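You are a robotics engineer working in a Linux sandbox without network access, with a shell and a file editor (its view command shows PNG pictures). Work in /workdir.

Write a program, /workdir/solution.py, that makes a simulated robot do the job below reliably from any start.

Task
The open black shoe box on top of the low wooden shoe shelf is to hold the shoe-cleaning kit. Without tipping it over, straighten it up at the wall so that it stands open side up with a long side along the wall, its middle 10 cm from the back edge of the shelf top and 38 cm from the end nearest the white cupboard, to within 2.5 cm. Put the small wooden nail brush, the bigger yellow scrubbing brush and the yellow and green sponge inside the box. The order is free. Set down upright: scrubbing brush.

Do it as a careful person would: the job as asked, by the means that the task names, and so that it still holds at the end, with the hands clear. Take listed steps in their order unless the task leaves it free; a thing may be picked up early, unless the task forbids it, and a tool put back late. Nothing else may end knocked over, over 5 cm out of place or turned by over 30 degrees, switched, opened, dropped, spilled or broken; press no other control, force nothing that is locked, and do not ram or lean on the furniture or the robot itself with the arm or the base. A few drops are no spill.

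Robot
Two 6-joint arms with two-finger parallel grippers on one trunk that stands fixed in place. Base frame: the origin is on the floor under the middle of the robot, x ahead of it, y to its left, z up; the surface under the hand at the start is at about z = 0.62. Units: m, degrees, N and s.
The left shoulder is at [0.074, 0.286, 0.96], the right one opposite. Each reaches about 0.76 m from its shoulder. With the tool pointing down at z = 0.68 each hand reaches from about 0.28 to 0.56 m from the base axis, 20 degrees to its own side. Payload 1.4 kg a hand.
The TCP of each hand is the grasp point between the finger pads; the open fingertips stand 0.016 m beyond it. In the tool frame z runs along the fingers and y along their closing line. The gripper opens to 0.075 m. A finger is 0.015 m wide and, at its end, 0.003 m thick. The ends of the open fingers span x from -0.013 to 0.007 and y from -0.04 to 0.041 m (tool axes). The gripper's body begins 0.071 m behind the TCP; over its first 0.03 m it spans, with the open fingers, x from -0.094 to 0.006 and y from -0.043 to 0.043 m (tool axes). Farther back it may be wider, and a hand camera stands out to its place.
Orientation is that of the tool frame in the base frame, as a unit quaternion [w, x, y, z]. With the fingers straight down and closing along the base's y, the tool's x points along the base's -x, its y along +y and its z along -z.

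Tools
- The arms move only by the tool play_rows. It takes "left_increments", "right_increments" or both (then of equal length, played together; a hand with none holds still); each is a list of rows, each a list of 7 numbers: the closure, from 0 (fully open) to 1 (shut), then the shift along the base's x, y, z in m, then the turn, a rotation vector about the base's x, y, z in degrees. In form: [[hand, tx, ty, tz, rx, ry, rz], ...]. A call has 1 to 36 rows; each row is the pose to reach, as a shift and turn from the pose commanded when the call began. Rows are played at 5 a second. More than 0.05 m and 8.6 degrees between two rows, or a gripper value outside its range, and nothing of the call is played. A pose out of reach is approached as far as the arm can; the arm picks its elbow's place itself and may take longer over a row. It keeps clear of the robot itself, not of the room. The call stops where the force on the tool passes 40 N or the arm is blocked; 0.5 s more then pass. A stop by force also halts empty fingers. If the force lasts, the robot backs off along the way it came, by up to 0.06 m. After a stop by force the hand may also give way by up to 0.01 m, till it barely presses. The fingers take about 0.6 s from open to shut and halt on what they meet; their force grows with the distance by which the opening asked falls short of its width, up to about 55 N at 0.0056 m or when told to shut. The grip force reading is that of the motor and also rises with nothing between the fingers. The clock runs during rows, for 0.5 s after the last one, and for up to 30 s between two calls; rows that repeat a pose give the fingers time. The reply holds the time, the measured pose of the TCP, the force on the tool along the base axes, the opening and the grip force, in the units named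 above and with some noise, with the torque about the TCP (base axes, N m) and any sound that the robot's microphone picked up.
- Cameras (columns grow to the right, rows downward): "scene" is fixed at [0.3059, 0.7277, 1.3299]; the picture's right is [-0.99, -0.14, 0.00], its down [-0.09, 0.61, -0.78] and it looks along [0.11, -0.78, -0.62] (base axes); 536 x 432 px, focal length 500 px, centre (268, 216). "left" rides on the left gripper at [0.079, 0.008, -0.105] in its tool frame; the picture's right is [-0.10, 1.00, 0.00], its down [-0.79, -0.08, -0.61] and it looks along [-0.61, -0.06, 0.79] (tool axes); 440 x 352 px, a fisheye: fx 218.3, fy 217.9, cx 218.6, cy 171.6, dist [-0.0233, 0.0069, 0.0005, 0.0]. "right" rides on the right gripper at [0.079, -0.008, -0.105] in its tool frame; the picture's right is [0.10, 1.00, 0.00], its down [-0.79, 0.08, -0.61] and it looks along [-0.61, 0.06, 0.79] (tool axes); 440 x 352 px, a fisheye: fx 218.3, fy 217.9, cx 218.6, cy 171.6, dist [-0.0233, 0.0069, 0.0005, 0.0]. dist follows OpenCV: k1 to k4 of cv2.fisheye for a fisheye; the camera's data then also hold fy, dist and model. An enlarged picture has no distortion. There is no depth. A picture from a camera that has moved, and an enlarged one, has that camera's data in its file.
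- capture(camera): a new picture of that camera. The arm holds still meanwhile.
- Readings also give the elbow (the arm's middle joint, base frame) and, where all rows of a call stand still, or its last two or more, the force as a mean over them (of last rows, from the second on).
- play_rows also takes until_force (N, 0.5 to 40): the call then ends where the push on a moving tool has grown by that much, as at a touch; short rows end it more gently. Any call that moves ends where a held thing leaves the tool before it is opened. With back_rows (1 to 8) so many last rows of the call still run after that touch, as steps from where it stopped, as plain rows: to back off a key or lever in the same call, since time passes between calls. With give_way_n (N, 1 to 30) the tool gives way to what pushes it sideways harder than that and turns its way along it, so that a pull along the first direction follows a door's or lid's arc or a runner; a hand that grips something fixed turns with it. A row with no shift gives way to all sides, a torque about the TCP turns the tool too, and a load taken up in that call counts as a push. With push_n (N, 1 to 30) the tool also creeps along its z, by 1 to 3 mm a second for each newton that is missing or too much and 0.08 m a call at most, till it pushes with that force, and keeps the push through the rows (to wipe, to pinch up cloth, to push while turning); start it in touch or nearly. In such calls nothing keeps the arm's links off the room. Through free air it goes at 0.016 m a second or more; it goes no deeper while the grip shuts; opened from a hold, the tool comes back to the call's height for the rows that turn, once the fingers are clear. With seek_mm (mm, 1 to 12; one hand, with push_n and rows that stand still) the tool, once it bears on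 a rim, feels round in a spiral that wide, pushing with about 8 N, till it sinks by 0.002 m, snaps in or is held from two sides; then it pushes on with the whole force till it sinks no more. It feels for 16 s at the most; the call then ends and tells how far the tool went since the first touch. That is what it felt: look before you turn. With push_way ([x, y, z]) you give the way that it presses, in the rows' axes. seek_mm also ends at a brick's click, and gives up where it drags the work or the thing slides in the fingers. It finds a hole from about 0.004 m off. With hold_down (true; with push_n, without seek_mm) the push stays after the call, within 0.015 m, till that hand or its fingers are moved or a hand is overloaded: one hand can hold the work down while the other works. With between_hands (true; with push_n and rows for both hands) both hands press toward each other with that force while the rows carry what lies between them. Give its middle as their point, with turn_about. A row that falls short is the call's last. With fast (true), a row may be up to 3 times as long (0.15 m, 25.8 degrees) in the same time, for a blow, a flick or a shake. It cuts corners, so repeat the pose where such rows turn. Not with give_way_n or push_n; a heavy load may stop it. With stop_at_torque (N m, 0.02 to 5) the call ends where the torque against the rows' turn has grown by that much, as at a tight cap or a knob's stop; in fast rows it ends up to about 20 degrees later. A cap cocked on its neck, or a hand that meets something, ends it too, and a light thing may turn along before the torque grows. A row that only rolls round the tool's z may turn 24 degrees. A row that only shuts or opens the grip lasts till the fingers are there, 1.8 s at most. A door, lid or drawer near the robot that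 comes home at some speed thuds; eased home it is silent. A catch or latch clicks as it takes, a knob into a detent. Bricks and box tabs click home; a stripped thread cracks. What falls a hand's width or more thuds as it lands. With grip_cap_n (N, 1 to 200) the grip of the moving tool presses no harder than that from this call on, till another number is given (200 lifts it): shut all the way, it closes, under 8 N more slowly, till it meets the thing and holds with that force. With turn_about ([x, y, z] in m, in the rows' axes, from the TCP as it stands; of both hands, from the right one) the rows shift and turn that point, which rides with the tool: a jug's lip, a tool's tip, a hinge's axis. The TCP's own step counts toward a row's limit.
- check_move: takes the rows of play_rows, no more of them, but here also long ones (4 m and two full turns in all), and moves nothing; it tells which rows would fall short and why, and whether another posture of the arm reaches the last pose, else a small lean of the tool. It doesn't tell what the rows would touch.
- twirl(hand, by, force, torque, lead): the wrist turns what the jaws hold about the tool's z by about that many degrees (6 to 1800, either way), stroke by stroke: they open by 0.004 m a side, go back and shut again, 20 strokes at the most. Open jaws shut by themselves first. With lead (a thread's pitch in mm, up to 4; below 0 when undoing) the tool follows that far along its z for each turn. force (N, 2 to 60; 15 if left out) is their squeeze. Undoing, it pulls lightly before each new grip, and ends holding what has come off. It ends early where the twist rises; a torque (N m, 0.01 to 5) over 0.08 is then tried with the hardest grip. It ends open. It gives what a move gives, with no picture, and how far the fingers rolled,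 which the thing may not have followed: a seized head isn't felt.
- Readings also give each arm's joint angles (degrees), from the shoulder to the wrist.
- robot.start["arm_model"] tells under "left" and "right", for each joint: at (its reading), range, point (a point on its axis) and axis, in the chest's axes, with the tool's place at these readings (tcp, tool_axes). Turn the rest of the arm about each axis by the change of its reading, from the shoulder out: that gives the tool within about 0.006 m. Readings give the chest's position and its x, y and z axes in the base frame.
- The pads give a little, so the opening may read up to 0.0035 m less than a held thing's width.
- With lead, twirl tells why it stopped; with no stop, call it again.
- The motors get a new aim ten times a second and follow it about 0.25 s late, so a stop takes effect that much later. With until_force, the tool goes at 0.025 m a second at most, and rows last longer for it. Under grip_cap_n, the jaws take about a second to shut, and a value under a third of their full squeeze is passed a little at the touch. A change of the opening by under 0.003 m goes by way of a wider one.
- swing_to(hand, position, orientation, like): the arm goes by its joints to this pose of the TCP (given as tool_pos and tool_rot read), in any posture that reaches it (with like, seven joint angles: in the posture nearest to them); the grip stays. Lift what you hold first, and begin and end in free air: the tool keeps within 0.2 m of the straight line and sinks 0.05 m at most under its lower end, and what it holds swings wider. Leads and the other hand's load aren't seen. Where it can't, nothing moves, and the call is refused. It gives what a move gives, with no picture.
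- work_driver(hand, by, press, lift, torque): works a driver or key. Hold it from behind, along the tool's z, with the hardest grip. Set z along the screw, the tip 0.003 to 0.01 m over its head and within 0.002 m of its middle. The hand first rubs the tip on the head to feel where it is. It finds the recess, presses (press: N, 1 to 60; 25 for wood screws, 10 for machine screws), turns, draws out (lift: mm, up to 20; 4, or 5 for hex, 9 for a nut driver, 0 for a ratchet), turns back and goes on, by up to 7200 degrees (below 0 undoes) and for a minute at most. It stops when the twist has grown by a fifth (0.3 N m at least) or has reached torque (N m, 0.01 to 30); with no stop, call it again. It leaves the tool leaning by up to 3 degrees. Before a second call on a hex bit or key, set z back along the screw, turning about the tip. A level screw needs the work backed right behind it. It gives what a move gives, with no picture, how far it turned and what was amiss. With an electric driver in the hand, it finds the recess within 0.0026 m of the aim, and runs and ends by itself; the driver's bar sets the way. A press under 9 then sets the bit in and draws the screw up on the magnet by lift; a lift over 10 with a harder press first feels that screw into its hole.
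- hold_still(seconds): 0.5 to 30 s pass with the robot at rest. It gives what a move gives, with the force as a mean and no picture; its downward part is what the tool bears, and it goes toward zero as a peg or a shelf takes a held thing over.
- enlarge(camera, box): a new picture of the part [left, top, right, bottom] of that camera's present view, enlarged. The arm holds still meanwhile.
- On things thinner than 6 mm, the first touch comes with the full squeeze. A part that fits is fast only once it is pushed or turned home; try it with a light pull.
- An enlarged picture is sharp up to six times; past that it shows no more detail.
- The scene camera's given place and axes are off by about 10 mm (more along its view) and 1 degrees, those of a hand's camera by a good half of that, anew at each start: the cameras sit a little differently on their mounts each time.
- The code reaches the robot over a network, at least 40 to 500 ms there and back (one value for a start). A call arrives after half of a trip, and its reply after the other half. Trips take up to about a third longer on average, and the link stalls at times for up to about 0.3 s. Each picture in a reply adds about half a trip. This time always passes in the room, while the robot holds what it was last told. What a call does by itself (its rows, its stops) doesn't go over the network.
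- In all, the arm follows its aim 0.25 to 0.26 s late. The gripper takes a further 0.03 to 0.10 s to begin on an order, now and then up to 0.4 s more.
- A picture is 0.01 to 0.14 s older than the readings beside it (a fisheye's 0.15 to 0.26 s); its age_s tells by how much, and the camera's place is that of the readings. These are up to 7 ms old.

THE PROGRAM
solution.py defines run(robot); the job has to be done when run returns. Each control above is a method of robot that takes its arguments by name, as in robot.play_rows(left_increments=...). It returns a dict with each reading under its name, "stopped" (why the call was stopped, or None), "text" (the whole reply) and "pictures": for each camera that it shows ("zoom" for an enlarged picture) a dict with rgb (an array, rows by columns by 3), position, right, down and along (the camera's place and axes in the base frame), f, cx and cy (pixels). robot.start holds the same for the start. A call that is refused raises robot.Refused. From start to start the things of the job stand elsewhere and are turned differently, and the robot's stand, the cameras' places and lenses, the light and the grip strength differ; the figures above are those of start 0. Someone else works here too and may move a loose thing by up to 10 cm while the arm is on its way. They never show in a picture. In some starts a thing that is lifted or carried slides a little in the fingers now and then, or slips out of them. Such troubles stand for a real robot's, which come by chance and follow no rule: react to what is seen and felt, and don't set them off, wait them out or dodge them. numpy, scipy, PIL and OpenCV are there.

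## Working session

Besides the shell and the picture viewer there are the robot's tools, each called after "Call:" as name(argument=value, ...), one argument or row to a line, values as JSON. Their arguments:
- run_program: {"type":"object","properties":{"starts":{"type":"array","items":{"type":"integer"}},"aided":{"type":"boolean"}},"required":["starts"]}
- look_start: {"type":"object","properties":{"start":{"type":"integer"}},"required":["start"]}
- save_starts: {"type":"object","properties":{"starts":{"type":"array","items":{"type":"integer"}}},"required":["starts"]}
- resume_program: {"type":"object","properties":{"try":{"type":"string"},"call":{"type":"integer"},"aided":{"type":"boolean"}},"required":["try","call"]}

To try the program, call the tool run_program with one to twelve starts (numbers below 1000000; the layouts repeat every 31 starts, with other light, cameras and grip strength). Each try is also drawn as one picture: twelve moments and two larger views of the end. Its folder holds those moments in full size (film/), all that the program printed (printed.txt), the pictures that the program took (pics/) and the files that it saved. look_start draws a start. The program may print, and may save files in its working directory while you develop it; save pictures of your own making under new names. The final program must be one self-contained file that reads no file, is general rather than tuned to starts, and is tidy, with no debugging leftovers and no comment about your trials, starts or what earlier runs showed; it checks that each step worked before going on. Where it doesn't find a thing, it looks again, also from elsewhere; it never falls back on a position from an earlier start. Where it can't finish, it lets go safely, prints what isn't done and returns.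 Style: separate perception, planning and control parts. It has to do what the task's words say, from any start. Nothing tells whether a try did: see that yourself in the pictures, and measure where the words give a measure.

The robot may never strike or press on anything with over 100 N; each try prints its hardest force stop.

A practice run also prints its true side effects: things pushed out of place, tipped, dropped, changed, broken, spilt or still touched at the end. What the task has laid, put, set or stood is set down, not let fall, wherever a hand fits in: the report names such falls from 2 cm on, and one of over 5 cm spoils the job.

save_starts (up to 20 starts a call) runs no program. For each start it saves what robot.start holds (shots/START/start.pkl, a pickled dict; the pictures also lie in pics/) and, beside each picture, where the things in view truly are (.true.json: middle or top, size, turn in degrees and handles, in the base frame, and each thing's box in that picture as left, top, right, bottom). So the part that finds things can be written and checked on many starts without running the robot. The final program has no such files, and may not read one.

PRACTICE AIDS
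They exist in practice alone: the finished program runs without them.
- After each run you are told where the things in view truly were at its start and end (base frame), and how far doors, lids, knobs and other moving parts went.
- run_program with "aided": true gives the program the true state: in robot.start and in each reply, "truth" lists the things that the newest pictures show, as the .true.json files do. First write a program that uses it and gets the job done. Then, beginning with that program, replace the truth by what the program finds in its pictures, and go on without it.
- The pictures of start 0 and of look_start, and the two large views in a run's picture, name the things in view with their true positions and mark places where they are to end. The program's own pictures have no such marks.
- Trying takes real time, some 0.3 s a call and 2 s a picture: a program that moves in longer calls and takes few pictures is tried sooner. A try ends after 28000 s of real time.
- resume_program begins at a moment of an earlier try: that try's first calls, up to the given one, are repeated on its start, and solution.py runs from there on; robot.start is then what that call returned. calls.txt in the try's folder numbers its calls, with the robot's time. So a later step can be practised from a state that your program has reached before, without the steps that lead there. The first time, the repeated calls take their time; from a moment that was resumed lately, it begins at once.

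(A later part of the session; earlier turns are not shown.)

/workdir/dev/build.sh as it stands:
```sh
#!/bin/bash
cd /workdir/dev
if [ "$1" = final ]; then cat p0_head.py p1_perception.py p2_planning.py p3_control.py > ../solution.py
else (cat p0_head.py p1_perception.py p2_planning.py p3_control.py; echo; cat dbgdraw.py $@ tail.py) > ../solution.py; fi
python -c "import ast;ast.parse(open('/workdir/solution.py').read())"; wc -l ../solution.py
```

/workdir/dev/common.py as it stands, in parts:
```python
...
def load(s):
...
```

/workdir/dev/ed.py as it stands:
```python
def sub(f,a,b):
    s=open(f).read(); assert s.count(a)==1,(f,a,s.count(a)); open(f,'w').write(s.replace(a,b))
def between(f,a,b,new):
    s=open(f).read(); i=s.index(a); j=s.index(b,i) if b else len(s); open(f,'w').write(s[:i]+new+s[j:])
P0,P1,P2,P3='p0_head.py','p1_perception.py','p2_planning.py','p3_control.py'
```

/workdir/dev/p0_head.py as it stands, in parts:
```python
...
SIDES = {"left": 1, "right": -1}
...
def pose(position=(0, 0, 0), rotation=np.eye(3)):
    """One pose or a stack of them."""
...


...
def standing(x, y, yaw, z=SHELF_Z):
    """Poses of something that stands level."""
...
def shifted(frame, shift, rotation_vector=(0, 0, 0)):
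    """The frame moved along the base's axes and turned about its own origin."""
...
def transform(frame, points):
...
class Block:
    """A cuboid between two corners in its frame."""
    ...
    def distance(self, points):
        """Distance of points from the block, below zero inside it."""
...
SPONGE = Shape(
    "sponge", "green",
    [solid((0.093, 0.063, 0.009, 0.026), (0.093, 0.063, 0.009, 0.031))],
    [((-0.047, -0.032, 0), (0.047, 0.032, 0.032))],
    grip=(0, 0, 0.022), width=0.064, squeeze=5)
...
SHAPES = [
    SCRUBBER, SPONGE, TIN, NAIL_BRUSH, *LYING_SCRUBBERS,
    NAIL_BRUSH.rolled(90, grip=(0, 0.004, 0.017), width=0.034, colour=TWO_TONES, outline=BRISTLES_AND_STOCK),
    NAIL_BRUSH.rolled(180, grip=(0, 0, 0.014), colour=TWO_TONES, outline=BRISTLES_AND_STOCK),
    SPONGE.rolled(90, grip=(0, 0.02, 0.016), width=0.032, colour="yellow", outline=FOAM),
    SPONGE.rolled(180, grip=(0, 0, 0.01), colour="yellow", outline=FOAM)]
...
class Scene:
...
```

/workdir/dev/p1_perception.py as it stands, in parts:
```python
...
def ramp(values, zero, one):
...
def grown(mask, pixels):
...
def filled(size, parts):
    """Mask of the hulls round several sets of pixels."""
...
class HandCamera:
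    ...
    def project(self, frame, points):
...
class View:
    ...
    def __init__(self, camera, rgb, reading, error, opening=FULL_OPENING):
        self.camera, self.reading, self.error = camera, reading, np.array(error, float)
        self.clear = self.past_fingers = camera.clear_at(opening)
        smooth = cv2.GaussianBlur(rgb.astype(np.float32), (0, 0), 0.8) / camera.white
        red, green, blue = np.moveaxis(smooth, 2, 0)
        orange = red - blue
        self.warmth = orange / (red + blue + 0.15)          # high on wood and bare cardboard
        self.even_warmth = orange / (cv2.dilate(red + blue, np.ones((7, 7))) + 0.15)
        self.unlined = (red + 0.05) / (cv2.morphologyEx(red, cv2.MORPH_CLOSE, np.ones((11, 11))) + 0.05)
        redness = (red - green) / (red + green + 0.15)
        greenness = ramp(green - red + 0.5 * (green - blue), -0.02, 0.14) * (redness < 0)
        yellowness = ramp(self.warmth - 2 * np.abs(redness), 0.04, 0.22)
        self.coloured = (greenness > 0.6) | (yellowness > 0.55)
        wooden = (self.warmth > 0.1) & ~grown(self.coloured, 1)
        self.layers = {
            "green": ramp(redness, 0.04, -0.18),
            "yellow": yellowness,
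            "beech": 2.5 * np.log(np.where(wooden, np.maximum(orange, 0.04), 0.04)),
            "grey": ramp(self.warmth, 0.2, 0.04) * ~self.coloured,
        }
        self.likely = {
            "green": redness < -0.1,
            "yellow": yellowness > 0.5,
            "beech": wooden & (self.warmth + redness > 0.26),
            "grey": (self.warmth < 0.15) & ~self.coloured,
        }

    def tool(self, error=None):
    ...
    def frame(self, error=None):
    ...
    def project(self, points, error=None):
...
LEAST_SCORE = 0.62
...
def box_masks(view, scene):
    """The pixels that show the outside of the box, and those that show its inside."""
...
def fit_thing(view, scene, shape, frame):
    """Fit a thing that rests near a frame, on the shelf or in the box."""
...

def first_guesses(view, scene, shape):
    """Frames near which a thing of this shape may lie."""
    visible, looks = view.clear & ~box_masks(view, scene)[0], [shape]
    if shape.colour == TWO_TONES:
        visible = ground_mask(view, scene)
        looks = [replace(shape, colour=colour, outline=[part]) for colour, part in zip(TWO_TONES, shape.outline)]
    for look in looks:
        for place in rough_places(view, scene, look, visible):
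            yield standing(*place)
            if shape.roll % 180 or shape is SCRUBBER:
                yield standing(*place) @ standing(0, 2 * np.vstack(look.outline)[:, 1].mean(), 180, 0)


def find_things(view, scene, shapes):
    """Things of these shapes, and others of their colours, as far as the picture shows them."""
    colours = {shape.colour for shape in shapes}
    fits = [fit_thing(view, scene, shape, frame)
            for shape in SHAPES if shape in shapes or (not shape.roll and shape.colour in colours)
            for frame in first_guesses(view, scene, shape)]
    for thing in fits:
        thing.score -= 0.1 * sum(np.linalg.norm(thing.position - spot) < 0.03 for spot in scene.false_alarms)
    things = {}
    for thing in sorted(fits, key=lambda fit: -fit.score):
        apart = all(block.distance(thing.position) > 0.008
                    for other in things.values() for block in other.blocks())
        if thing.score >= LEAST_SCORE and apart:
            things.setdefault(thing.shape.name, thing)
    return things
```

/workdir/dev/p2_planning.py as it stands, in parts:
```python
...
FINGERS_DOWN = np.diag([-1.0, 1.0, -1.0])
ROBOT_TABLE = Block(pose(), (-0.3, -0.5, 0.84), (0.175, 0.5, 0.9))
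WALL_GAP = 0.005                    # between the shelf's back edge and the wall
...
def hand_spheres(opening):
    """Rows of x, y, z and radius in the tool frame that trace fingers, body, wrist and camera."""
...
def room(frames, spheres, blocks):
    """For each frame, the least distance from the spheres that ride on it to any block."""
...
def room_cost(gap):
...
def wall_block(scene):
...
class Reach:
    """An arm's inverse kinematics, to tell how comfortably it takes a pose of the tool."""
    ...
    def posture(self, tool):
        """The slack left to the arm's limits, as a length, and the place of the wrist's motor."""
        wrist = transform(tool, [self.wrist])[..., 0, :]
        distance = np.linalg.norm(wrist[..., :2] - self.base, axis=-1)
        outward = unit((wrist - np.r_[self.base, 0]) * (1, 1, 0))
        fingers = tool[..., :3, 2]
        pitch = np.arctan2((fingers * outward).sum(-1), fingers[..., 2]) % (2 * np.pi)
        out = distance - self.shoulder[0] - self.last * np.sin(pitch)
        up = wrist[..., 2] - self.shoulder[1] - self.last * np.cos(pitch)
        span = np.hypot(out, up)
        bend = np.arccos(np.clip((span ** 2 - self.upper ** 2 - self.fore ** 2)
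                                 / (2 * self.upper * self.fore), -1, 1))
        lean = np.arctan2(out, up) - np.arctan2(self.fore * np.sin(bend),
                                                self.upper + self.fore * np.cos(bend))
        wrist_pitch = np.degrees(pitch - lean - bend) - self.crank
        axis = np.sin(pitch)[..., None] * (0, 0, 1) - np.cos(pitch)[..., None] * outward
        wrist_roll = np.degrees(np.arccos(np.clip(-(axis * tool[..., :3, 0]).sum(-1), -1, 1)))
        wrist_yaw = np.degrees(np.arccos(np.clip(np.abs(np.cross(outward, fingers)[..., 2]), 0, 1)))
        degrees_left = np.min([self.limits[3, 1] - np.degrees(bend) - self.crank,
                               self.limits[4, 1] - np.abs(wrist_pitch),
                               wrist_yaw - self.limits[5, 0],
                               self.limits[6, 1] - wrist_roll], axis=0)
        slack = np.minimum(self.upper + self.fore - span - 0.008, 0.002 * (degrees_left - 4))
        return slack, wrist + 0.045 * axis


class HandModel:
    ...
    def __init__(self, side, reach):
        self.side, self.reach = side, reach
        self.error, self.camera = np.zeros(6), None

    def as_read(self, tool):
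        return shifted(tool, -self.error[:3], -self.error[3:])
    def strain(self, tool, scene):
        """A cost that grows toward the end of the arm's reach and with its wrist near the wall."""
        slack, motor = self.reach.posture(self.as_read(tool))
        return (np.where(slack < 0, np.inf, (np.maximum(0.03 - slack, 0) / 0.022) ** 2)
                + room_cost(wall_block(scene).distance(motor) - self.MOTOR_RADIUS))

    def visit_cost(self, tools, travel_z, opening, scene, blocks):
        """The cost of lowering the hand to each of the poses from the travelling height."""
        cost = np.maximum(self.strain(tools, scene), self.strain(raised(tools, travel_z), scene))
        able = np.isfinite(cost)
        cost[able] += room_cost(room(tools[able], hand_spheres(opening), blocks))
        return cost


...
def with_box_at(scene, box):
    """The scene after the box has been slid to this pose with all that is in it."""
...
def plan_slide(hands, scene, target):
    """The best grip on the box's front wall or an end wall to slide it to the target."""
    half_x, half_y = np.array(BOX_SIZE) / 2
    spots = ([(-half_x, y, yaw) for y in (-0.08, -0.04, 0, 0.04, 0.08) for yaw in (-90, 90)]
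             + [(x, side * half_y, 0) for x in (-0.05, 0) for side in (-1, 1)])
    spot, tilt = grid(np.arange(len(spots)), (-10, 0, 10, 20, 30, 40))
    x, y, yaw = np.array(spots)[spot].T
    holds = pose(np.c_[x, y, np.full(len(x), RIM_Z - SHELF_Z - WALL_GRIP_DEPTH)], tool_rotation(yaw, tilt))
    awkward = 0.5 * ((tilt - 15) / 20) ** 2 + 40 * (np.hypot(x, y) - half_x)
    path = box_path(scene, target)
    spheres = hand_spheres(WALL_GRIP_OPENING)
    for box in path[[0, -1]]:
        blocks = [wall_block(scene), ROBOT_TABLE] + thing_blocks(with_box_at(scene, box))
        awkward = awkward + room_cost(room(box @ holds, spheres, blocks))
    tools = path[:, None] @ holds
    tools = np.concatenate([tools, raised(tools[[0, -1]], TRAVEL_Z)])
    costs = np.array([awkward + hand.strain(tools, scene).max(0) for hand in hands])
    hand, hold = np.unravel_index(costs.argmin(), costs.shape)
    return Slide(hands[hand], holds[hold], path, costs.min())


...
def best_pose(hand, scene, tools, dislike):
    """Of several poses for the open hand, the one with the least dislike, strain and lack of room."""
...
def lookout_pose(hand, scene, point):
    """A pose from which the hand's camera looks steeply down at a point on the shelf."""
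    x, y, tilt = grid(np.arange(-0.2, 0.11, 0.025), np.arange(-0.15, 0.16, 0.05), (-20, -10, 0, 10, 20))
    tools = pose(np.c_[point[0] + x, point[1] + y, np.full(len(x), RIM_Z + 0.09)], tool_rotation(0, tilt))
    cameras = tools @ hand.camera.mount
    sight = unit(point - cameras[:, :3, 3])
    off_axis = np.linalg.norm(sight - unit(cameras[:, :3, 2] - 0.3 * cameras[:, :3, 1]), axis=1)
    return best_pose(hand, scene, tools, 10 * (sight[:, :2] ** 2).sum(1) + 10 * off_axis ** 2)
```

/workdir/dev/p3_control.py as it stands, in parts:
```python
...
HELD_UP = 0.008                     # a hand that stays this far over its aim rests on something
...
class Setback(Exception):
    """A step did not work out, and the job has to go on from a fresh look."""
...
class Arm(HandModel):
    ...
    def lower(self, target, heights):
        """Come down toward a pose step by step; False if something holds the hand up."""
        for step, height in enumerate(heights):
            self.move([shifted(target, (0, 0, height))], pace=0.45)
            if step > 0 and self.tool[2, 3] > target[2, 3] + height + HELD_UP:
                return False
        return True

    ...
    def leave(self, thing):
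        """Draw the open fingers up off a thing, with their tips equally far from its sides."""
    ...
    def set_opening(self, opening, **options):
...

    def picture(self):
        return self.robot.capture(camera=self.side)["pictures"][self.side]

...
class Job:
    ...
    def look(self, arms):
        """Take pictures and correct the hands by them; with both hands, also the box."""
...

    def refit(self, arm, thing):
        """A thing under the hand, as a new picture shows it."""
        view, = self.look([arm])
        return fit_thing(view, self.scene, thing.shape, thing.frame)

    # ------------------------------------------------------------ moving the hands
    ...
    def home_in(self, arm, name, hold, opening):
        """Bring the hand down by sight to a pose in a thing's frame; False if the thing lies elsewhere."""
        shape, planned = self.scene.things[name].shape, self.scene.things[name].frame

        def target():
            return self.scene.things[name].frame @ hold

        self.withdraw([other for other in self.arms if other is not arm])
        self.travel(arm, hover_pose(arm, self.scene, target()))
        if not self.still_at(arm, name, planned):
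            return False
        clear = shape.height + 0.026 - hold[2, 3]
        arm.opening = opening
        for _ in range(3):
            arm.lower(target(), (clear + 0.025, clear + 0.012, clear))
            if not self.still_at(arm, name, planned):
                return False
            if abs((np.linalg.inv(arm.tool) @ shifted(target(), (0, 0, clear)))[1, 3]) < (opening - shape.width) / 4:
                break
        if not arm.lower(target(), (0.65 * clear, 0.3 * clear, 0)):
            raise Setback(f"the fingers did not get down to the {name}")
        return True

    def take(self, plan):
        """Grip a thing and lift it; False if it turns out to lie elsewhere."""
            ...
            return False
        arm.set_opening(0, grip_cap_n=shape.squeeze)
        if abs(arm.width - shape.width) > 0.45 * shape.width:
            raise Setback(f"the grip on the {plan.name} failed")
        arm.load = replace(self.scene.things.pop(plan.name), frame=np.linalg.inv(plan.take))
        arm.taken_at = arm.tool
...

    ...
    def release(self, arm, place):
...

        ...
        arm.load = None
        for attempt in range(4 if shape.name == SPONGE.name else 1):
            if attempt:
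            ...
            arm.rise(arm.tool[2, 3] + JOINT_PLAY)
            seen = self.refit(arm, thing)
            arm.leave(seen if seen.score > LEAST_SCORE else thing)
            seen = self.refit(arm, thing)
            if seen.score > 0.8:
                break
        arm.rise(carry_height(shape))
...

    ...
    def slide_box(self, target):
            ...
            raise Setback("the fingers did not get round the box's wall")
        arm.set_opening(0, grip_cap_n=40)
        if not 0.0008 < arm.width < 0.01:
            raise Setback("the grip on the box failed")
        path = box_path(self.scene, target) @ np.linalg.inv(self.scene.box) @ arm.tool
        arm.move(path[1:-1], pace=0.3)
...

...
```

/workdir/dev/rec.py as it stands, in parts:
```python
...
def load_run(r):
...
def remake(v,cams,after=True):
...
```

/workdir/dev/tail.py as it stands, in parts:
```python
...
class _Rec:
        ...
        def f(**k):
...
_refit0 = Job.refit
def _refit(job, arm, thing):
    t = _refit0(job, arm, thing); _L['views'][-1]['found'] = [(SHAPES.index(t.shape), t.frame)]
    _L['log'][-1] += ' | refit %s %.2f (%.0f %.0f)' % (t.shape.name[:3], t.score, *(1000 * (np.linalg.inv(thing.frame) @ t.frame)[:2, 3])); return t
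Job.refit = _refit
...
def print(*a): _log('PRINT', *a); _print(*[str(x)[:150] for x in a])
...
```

View /workdir/view/m.png

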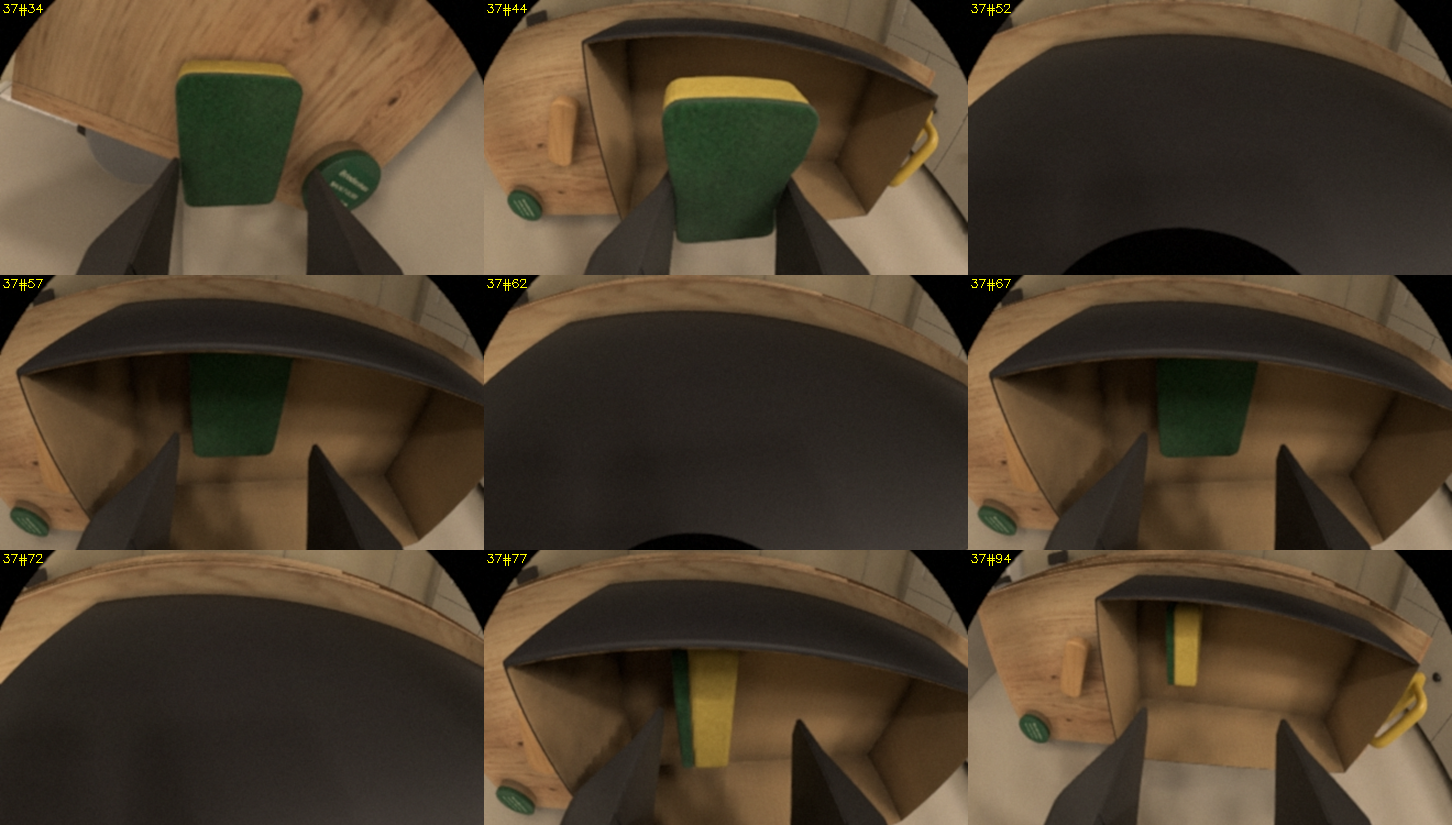

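```bash
cd /workdir/dev; cat > z5.py <<'E'
from rec import *
def stray_share(view, thing):
    body = filled(view.clear.shape, [view.project(transform(thing.frame, part)) for part in thing.shape.outline])
    patch = view.likely[thing.shape.colour] & view.clear & grown(body, 40)
    return np.sum(patch & ~grown(body, 4)) / body.sum()
R=[]
for d in sorted(glob.glob('../runs/01[4-8]_*')):
    r=os.path.basename(d); V,cams=load_run(r); prev=None
    for n,v in V.items():
        if 'release' in v['where'] and 'search' not in v['where'] and v['found'] and v['found'][0][0]==1 and v['reading'][2,3]>0.68:
            view,sc=remake(v,cams); t0=sc.things['sponge']; t=fit_thing(view,sc,SPONGE,t0.frame)
            R.append((stray_share(view,t),stray_share(view,t0),t.score,r,n))
for x in sorted(R)[::-1][:10]: print('%.3f %.3f %.2f %s %d'%x)
print(len(R),[(round(x[2],2),x[3],x[4]) for x in R if x[2]<0.85])
E
python z5.py
```

```text
0.111 0.295 0.56 014_start19 37
0.009 0.035 0.13 018_start37 87
0.008 0.022 0.14 018_start37 77
0.000 0.088 1.00 014_start19 43
0.000 0.065 1.00 016_start66 41
0.000 0.058 1.00 014_start40 37
0.000 0.048 1.00 014_start32 38
0.000 0.039 1.00 016_start71 41
0.000 0.037 1.00 018_start35 41
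0.000 0.018 1.00 016_start63 42
31 [(np.float64(0.56), '014_start19', 37), (np.float64(0.68), '018_start37', 57), (np.float64(0.61), '018_start37', 67), (np.float64(0.14), '018_start37', 77), (np.float64(0.13), '018_start37', 87)]
```

```bash
cd /workdir/dev; python - <<'E'
from ed import *
sub(P1,'''def first_guesses(''','''def lifted(view, thing):
    """Whether a thing's colour spills over the outline that it has when it rests."""
    body = filled(view.clear.shape, [view.project(transform(thing.frame, part)) for part in thing.shape.outline])
    patch = view.likely[thing.shape.colour] & view.clear & grown(body, 40)
    return np.sum(patch & ~grown(body, 4)) > 0.03 * body.sum()


def first_guesses(''')
sub(P3,'''    def refit(self, arm, thing):
        """A thing under the hand, as a new picture shows it."""
        view, = self.look([arm])
        return fit_thing(view, self.scene, thing.shape, thing.frame)
''','''    def refit(self, arm, thing):
        """A new view of a thing under the hand, and the thing as that view shows it."""
        view, = self.look([arm])
        return view, fit_thing(view, self.scene, thing.shape, thing.frame)
''')
sub(P3,'''        for attempt in range(4 if shape.name == SPONGE.name else 1):''','''        for attempt in range(4):''')
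sub(P3,'''            seen = self.refit(arm, thing)
            arm.leave(seen if seen.score > LEAST_SCORE else thing)
            seen = self.refit(arm, thing)
            if seen.score > 0.8:
''','''            _, seen = self.refit(arm, thing)
            arm.leave(seen if seen.score > LEAST_SCORE else thing)
            view, seen = self.refit(arm, thing)
            if shape is not SPONGE or not off_the_ground(view, seen):
''')
sub(P1,'def lifted(','def off_the_ground(')
sub('/workdir/dev/tail.py',"t = _refit0(job, arm, thing);","view, t = _refit0(job, arm, thing);")
sub('/workdir/dev/tail.py',"@ t.frame)[:2, 3])); return t","@ t.frame)[:2, 3])); return view, t")
sub(P2,'ROBOT_TABLE = Block(pose(), (-0.3, -0.5, 0.84), (0.175, 0.5, 0.9))','ROBOT_TABLE = Block(pose(), (-0.3, -0.5, 0), (0.175, 0.5, 0.9))     # with the space under it')
sub(P2,'''        self.error, self.camera = np.zeros(6), None
''','''        self.error, self.camera = np.zeros(6), None
        self.failures = []          # poses of the tool that have not worked out
''')
sub(P2,'''        cost[able] += room_cost(room(tools[able], hand_spheres(opening), blocks))
        return cost
''','''        cost[able] += room_cost(room(tools[able], hand_spheres(opening), blocks))
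        return cost + self.wariness(tools)
''')
sub(P2,'''    def visit_cost(self''','''    def wariness(self, tools):
        """A cost for poses like those that have not worked out."""
        return sum(4 * ramp(np.linalg.norm((tools - failed) * (1, 1, 1, 8), axis=(-2, -1)), 0.7, 0)
                   for failed in self.failures)

    def visit_cost(self''')
sub(P2,'''    costs = np.array([awkward + hand.strain(tools, scene).max(0) for hand in hands])''','''    costs = np.array([awkward + hand.strain(tools, scene).max(0) + hand.wariness(tools[0]) for hand in hands])''')
sub(P3,'''            if step > 0 and self.tool[2, 3] > target[2, 3] + height + HELD_UP:
''','''            if step > 0 and self.tool[2, 3] > target[2, 3] + height + HELD_UP:
                self.failures.append(target)
''')
sub(P3,'''    def picture(self):''','''    def grip(self, what, least, most, squeeze):
        """Shut the fingers, and see by their width that they hold something."""
        self.set_opening(0, grip_cap_n=squeeze)
        if not least < self.width < most:
            self.failures.append(self.tool)
            raise Setback(f"the grip on the {what} failed")

    def picture(self):''')
sub(P3,'''        arm.set_opening(0, grip_cap_n=shape.squeeze)
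        if abs(arm.width - shape.width) > 0.45 * shape.width:
            raise Setback(f"the grip on the {plan.name} failed")
''','''        arm.grip(plan.name, 0.55 * shape.width, 1.45 * shape.width, shape.squeeze)
''')
sub(P3,'''        arm.set_opening(0, grip_cap_n=40)
        if not 0.0008 < arm.width < 0.01:
            raise Setback("the grip on the box failed")
''','''        arm.grip("box", 0.0008, 0.01, 40)
''')
sub(P3,'''            arm.lower(target(), (clear + 0.025, clear + 0.012, clear))
''','''            if not arm.lower(target(), (clear + 0.025, clear + 0.012, clear)):
                raise Setback(f"the hand did not get over the {name}")
''')
E
./build.sh; python - <<'E'
import pickle,glob,numpy as np
# how far above their aim did the pre-grip steps end?
X=[]
for d in sorted(glob.glob('/workdir/runs/01[4-8]_*')):
    M=pickle.load(open(d+'/views.pkl','rb'))['moves']; last={}
    for m in M:
        p=last.get(m['side'])
        if p is not None and m['where'].endswith('take') and -0.03<m['rows'][-1,3]<-0.004: X.append((round(1000*(m['T'][2,3]-p[2,3]-m['rows'][-1,3]),1),d[14:]))
        last[m['side']]=m['T']
print(len(X),sorted(X)[::-1][:10])
E
```

```text
1904 ../solution.py
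569 [(np.float64(15.8), '015_start37'), (np.float64(7.8), '015_start34'), (np.float64(7.3), '015_start39'), (np.float64(7.0), '014_start40'), (np.float64(6.6), '016_start67'), (np.float64(5.5), '018_start39'), (np.float64(5.5), '014_start38'), (np.float64(5.1), '015_start37'), (np.float64(4.9), '017_start64'), (np.float64(4.8), '016_start64')]
```

Call:
resume_program(
  try="018_start44",
  call=64,
  aided=true,
)

```text
start 44: the program ran to its end; ended at 553 s after 209 calls; force stops 0; side effects: nail brush tipped; nail brush was dropped, not set down; picture: runs/019_start44/film.png
truly, at the start (base frame, m): shoe box middle [0.443, 0.08, 0.678], turned 105.0 degrees; shoe shelf top top [0.425, 0.0, 0.62], turned -90.0 degrees; nail brush middle [0.311, -0.159, 0.637], turned -113.0 degrees; shoe box top [0.443, 0.08, 0.624], turned 105.0 degrees; scrubbing brush middle [0.363, 0.34, 0.662], turned -169.0 degrees; sponge middle [0.364, -0.307, 0.636]; neutral polish lid middle [0.52, -0.295, 0.639], turned 0.0 degrees
truly, at the end (base frame, m): shoe box middle [0.487, -0.005, 0.678], turned 91.0 degrees; nail brush middle [0.277, -0.126, 0.638], turned -29.0 degrees; shoe box top [0.487, -0.005, 0.624], turned 91.0 degrees; scrubbing brush middle [0.522, 0.059, 0.666], turned 91.0 degrees; sponge middle [0.5, -0.095, 0.64]; neutral polish lid middle [0.52, -0.295, 0.639], turned 0.0 degrees; neutral shoe polish tin middle [0.52, -0.295, 0.63], turned 0.0 degrees
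truly, parts that move: pedal bin lid turns from 0 (shut) to 94 (open) degrees: -0 at the start, -0 to -0 on the way, -0 at the end
Setback: the sponge is out of view.
Setback: the sponge is out of view.
Setback: the sponge is out of view.
Setback: the sponge is out of view.
Setback: stopped in row 4 (left hand): the arm was blocked; the commanded pose is now the measured one.
Setback: the sponge is out of view.
Setback: stopped in row 5 (left hand): the arm was blocked; the commanded pose is now the measured one.
Setback: stopped in row 5 (left hand): the arm was blocked; the commanded pose is now the measured one.
Setback: the sponge is out of view.
Setback: the nail brush is out of view.
Setback: the nail brush is out of view.
Setback: the nail brush is out of view.
Setback: the sponge is out of view.
Setback: the sponge is out of view.
Not done: the sponge is not set down in the box; the nail brush is not set down in the box.
```

```bash
cd /workdir/runs; grep -B4 -E "PRINT Setback: (stopped|the nail)" 019_start44/log.txt | sed -E 's/pack>//; s/; the commanded.*//; s/\| pol[^|]*//; s/agree [0-9. ]*//' | cut -c1-170 | head -40;  grep -B3 -m2 -E "PRINT Setback: the spo" 019_start44/log.txt | cut -c1-150
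```

```text
  #72 look e(-0 -6 -3|-1.5 3.8 -1.4) e(1 -4 -0|1.1 -2.7 1.6) box (-1 0 0d) | nai3 0.98 (1 12 -6d) | scr0 1.00 (-2 -1 0d) | spo MISSING | spo MISSING
#73 251s survey>search>travel l n11 g0.00  p(431 143 835) 2/-5/2 F(-5 3 0) w75.0/0  
  #74 look e(2 5 2|0.6 3.2 -0.7) box (-1 0 0d) | spo MISSING
#75 254s survey>search>travel l n6 g0.00  p(447 162 819) 1/0/1 F(-0 1 0) w75.0/0 stopped in row 4 (left hand): the arm was blocked
PRINT Setback: stopped in row 4 (left hand): the arm was blocked
--
  #94 look e(-1 -5 -3|-1.3 3.9 -1.1) e(1 -4 -0|1.1 -2.7 1.6) box (-1 0 0d) | nai3 0.84 (0 12 -5d) | scr0 0.90 (-2 -1 0d) | spo MISSING | spo MISSING
#95 298s survey>search>travel l n11 g0.00  p(424 147 838) 1/-7/2 F(-14 5 1) w75.0/0  
  #96 look e(2 6 3|0.5 3.4 -0.6) box (-1 0 0d) | spo MISSING
#97 301s survey>search>travel l n6 g0.00  p(460 166 811) -0/4/0 F(0 -1 -2) w75.0/0 stopped in row 5 (left hand): the arm was blocked
PRINT Setback: stopped in row 5 (left hand): the arm was blocked
--
  #100 look e(-1 -6 -1|-1.2 3.9 -1.2) e(1 -5 -0|1.1 -2.8 1.6) box (-1 -0 -0d) | nai3 0.94 (1 10 -6d) | scr0 0.90 (-2 -1 0d) | spo MISSING | spo MISSING
#101 310s survey>search>travel l n10 g0.00  p(428 141 830) 1/-5/1 F(-6 3 1) w75.0/0  
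  #102 look e(2 5 2|0.7 3.2 -0.9) box (-1 -0 -0d) | spo MISSING
#103 313s survey>search>travel l n6 g0.00  p(458 174 817) 0/4/0 F(-1 -1 0) w75.0/0 stopped in row 5 (left hand): the arm was blocked
PRINT Setback: stopped in row 5 (left hand): the arm was blocked
--
#116 340s survey>withdraw>travel l n8 g0.00  p(319 319 964) 2/13/0 F(-4 1 -3) w75.0/0  
  #118 look e(-1 -6 -2|-1.6 3.9 -1.0) e(1 -5 -1|1.1 -2.8 1.6) box (-1 -0 -0d) | nai3 0.90 (-1 12 -3d) | scr0 0.90 (-3 -1 0d) | spo MISSING | spo MISSING
#119 351s take>travel l n18 g0.00  p(282 -115 700) -32/3/4 F(-3 6 2) w75.0/0  
  #120 look e(21 5 -3|3.3 2.7 -0.9) box (-1 -0 -0d) | nai MISSING
PRINT Setback: the nail brush is out of view.
--
#123 359s survey>withdraw>travel l n16 g0.00  p(293 294 969) 1/11/-4 F(1 -1 -2) w75.0/0  
  #125 look e(-0 -6 -3|-1.3 3.8 -1.2) e(1 -5 -1|1.1 -2.8 1.6) box (-1 0 -0d) | nai3 0.90 (1 10 -5d) | scr0 0.88 (-4 -1 -0d) | spo MISSING | spo MISSING
#126 371s take>travel l n19 g0.00  p(275 -112 710) -32/3/-6 F(-2 2 2) w75.0/0  
  #127 look e(15 10 -7|5.2 2.4 -1.0) box (-1 0 -0d) | nai MISSING
PRINT Setback: the nail brush is out of view.
--
#130 379s survey>withdraw>travel l n16 g0.00  p(297 293 975) 0/11/-5 F(-0 -1 -1) w75.0/0  
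  #132 look e(0 -6 -2|-1.5 3.7 -1.2) e(1 -5 -0|1.1 -2.8 1.5) box (-1 0 -0d) | nai3 0.80 (1 11 -6d) | scr0 0.90 (-2 -1 0d) | spo MISSING | spo MISSING
#133 391s take>travel l n19 g0.00  p(277 -112 708) -34/4/-6 F(1 1 1) w75.0/0  
  #134 look e(16 13 -6|5.1 2.5 -0.8) box (-1 0 -0d) | nai MISSING
PRINT Setback: the nail brush is out of view.
#20 149s pack>take l n4 g0.00  p(473 -19 702) -74/44/2 F(-3 2 2) w75.0/0  
#21 151s pack>take l n4 g0.00  p(474 -18 690) -74/44/2 F(-3 2 2) w75.0/0  
  #22 look e(-4 -1 -8|3.1 3.7 -1.0) agree 0.00 0.00 box (-1 0 -0d) | spo MISSING
PRINT Setback: the sponge is out of view.
--
#35 178s pack>take l n4 g0.00  p(474 -18 703) -74/44/2 F(-4 2 2) w75.0/0  
#36 179s pack>take l n4 g0.00  p(474 -18 689) -74/44/2 F(-3 2 4) w75.0/0  
  #37 look e(-8 -3 -8|3.3 3.3 -1.2) agree 0.00 0.00 box (-1 0 -0d) | spo MISSING
PRINT Setback: the sponge is out of view.
```

```bash
cd /workdir/dev; S=1 python rec.py 019_start44 22 74 96 118 120 127; python - <<'E'
import pickle,numpy as np
np.set_printoptions(precision=1,suppress=True,linewidth=200)
D=pickle.load(open('/workdir/runs/019_start44/views.pkl','rb')); M=D['moves']
for i,m in enumerate(M):
    if m['stopped']: print(M[i-1]['q'],m['q'],m['rows'][-1]*[1,1000,1000,1000,1,1,1],1000*(m['T']-M[i-1]['T'])[:3,3])
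print(D['start']['arm_model']['left']['range'])
E
grep -c "blocked" ../runs/*/log.txt | grep -v ":0"
```

```text
[20.3, 49.2, 0.0, 68.8, 67.2, 89.6, 22.5] [18.0, 47.1, 0.0, 75.2, 57.7, 91.1, 19.2] [  0.   56.2  62.2 -10.8  -1.7 -18.2  -1.4] [ 16.2  19.3 -15.7]
[20.1, 49.7, 0.0, 67.8, 69.9, 89.0, 20.8] [17.4, 46.0, 0.0, 78.5, 51.3, 91.5, 16.8] [  0.   63.   57.9 -15.5  -2.  -20.7  -0.3] [ 35.1  18.7 -27.5]
[20.6, 49.0, 0.0, 70.3, 65.9, 88.7, 21.8] [16.4, 45.2, 0.0, 78.6, 52.7, 91.4, 16.4] [  0.   59.4  64.8  -6.5  -1.  -18.5  -0.4] [ 30.2  33.7 -13. ]
[[-148.0, 173.0], [-88.0, 118.0], [0.0, 0.0], [2.0, 175.0], [-88.0, 88.0], [2.0, 178.0], [-118.0, 118.0]]
../runs/019_start44/log.txt:6
```

View /workdir/view/m.png

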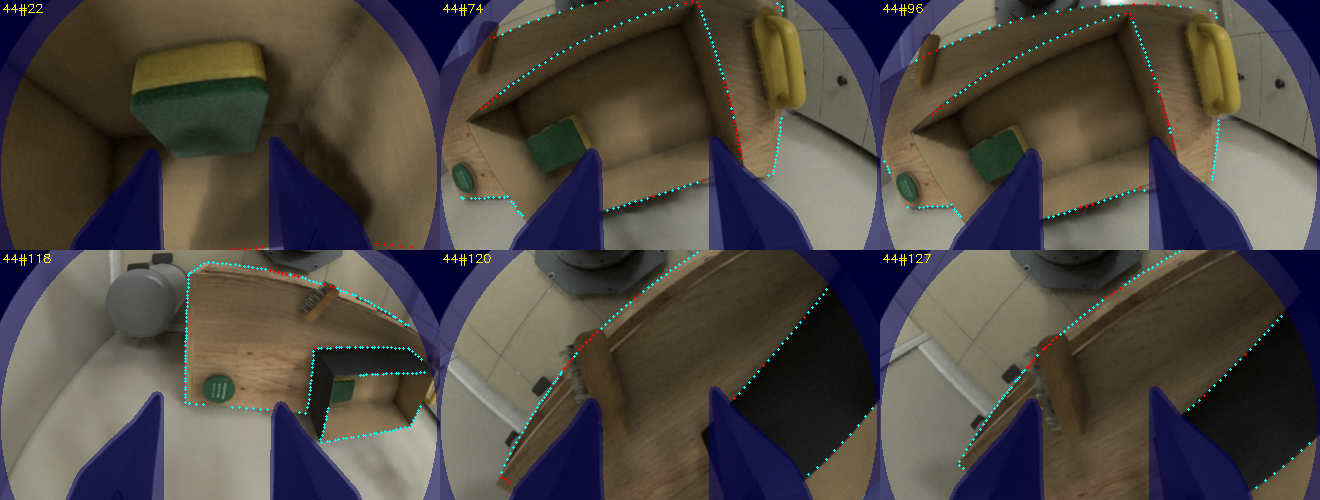

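```bash
cd /workdir/dev; cat > z6.py <<'E'
from rec import *
R=[]
for d in sorted(glob.glob('../runs/01[4-9]_*')):
    D=pickle.load(open(d+'/views.pkl','rb')); st=D['start']; lines=[l for l in open(d+'/log.txt') if l.startswith('#')]
    H={s:Reach(st['arm_model'][s],np.array(st['chest position'])) for s in SIDES}
    for m,l in zip(D['moves'],lines):
        n=int(l.split()[0][1:]); vs=[v for v in D['views'] if v['side']==m['side'] and 'error' in v]
        v=min(vs,key=lambda v:np.linalg.norm((v['reading']-m['T'])*(1,1,1,8))); sc=Scene(v['shelf']); e=v['error']
        _,mo=H[m['side']].posture(m['T']); tr=transform(shifted(m['T'],e[:3],e[3:])@np.linalg.inv(m['T']),[mo])[0]
        R.append((1000*(wall_block(sc).distance(tr)-0.045),1000*(wall_block(sc).distance(mo)-0.045),d[8:],' '.join(l.split()[:3]),m['F'][0],bool(m['stopped'])))
for x in sorted(R)[:16]: print('%.0f %.0f %s %s F%.0f %s'%x)
print([('%.0f %.0f'%x[:2]) for x in R if x[-1]])
print(sorted([(round(x[4]),round(x[0]),x[2][9:],x[3]) for x in R])[:8])
V,c=load_run('019_start44'); view,sc=remake(V[22],c); t=sc.things['sponge']; f=fit_thing(view,sc,SPONGE,t.frame); print(f.score,len(list(first_guesses(view,sc,SPONGE))),[m.mean() for m in box_masks(view,sc)],view.likely['green'][100:150,170:240].mean())
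for n in (120,127,134):
    view,sc=remake(V[n],c); t=sc.things['nail brush']; print([round(fit_thing(view,sc,s,t.frame@standing(0,0,fl,0)).score,2) for s in (SHAPES[3],SHAPES[6]) for fl in (0,180)])
E
python z6.py
```

```text
-1 13 019_start44 #109 325s survey>search>travel F2 False
-1 14 019_start44 #81 266s survey>search>travel F-2 False
0 17 015_start42 #167 315s search>travel F-8 False
1 14 019_start44 #103 313s survey>search>travel F-1 True
1 14 019_start44 #97 301s survey>search>travel F0 True
2 19 015_start42 #155 291s survey>search>travel F-7 False
2 18 015_start42 #181 341s survey>search>travel F-8 False
3 22 015_start42 #159 297s survey>search>travel F-6 False
4 15 019_start44 #75 254s survey>search>travel F-0 True
5 21 015_start42 #185 346s survey>search>travel F-10 False
6 16 019_start44 #73 251s survey>search>travel F-5 False
6 16 019_start44 #95 298s survey>search>travel F-14 False
7 18 019_start44 #107 322s survey>search>travel F-5 False
8 19 019_start44 #101 310s survey>search>travel F-6 False
13 32 015_start42 #157 294s survey>search>travel F5 False
14 32 016_start66 #122 204s pack>take F1 False
['42 39', '232 220', '168 154', '67 58', '4 15', '1 14', '1 14']
[(-14, 6, '44', '#95 298s survey>search>travel'), (-12, 41, '37', '#170 288s pack>take'), (-11, 61, '39', '#171 299s survey>search>travel'), (-11, 90, '43', '#197 415s search>travel'), (-11, 92, '42', '#164 308s search>travel'), (-10, 5, '42', '#185 346s survey>search>travel'), (-10, 28, '40', '#59 119s pack>take'), (-10, 57, '69', '#132 283s search>travel')]
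0.5111682751713967 3 [np.float64(0.0), np.float64(0.716955061983471)] 0.6554285714285715
[np.float64(0.11), np.float64(0.11), np.float64(0.0), np.float64(0.48)]
[np.float64(0.5), np.float64(0.48), np.float64(0.0), np.float64(0.4)]
[np.float64(0.42), np.float64(0.4), np.float64(0.0), np.float64(0.45)]
```

```bash
cd /workdir/dev; python - <<'E'
from ed import *
sub(P2,'''        slack, motor = self.reach.posture(self.as_read(tool))
''','''        slack, motor = self.reach.posture(self.as_read(tool))
        motor = tool[..., :3, 3] + motor @ Rotation.from_rotvec(self.error[3:], degrees=True).as_matrix().T
''')
sub(P2,'''and the place of the wrist's motor."""''','''and the way from the TCP to the wrist's motor."""''')
sub(P2,'return slack, wrist + 0.045 * axis','return slack, wrist + 0.045 * axis - tool[..., :3, 3]')
sub(P2,'''looks steeply down at a point on the shelf."""''','''looks steeply down at a point, well clear of the wall."""''')
sub(P2,'''    return best_pose(hand, scene, tools, 10 * (sight[:, :2] ** 2).sum(1) + 10 * off_axis ** 2)''','''    nearer = replace(scene, shelf=shifted(scene.shelf, (-0.02, 0, 0)))
    return best_pose(hand, nearer, tools, 10 * (sight[:, :2] ** 2).sum(1) + 10 * off_axis ** 2)''')
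sub(P1,'thing.score -= 0.1 * sum(','thing.score **= 1 + sum(')
E
cat > z7.py <<'E'
from rec import *
from multiprocessing import Pool
cv2.setNumThreads(0)
def one(r):
    V,cams=load_run(r); out=[]
    for n,v in V.items():
        if 'error' not in v or v['load'] or 'sponge' not in v.get('things',{}) or v['things']['sponge'][0]!=1 or not ('take' in v['where'] or 'search' in v['where']): continue
        view,sc=remake(v,cams); f=with_box_at(replace(sc,box=v['box0']),sc.box).things['sponge'].frame
        if np.linalg.norm(view.tool()[:3,3]-f[:3,3])>(0.12 if 'take' in v['where'] else 0.3): continue
        sm=cv2.GaussianBlur(v['rgb'].astype(np.float32),(0,0),0.8)/view.camera.white; red=(sm[...,0]-sm[...,1])/(sm[...,0]+sm[...,1]+0.15); s=[]
        for th in (-0.1,-0.08,-0.06,-0.045):
            view.likely['green']=red<th; s.append(fit_thing(view,sc,SPONGE,f).score)
        out.append(s)
    return out
R=np.array(sum(Pool(2).map(one,[os.path.basename(d) for d in glob.glob('../runs/01[46789]_*')]),[]))
R=R[R.max(1)>0.45]; print(len(R),R.mean(0),(R<0.62).sum(0),(R<0.8).sum(0))
E
python z7.py
```

```text
108 [0.96 0.98 0.98 0.98] [5 1 1 1] [9 5 5 5]
```

```bash
cd /workdir/dev; python - <<'E'
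from ed import *
sub(P1,'"green": redness < -0.1,','"green": redness < -0.07,')
E
./build.sh
```

```text
1906 ../solution.py
```

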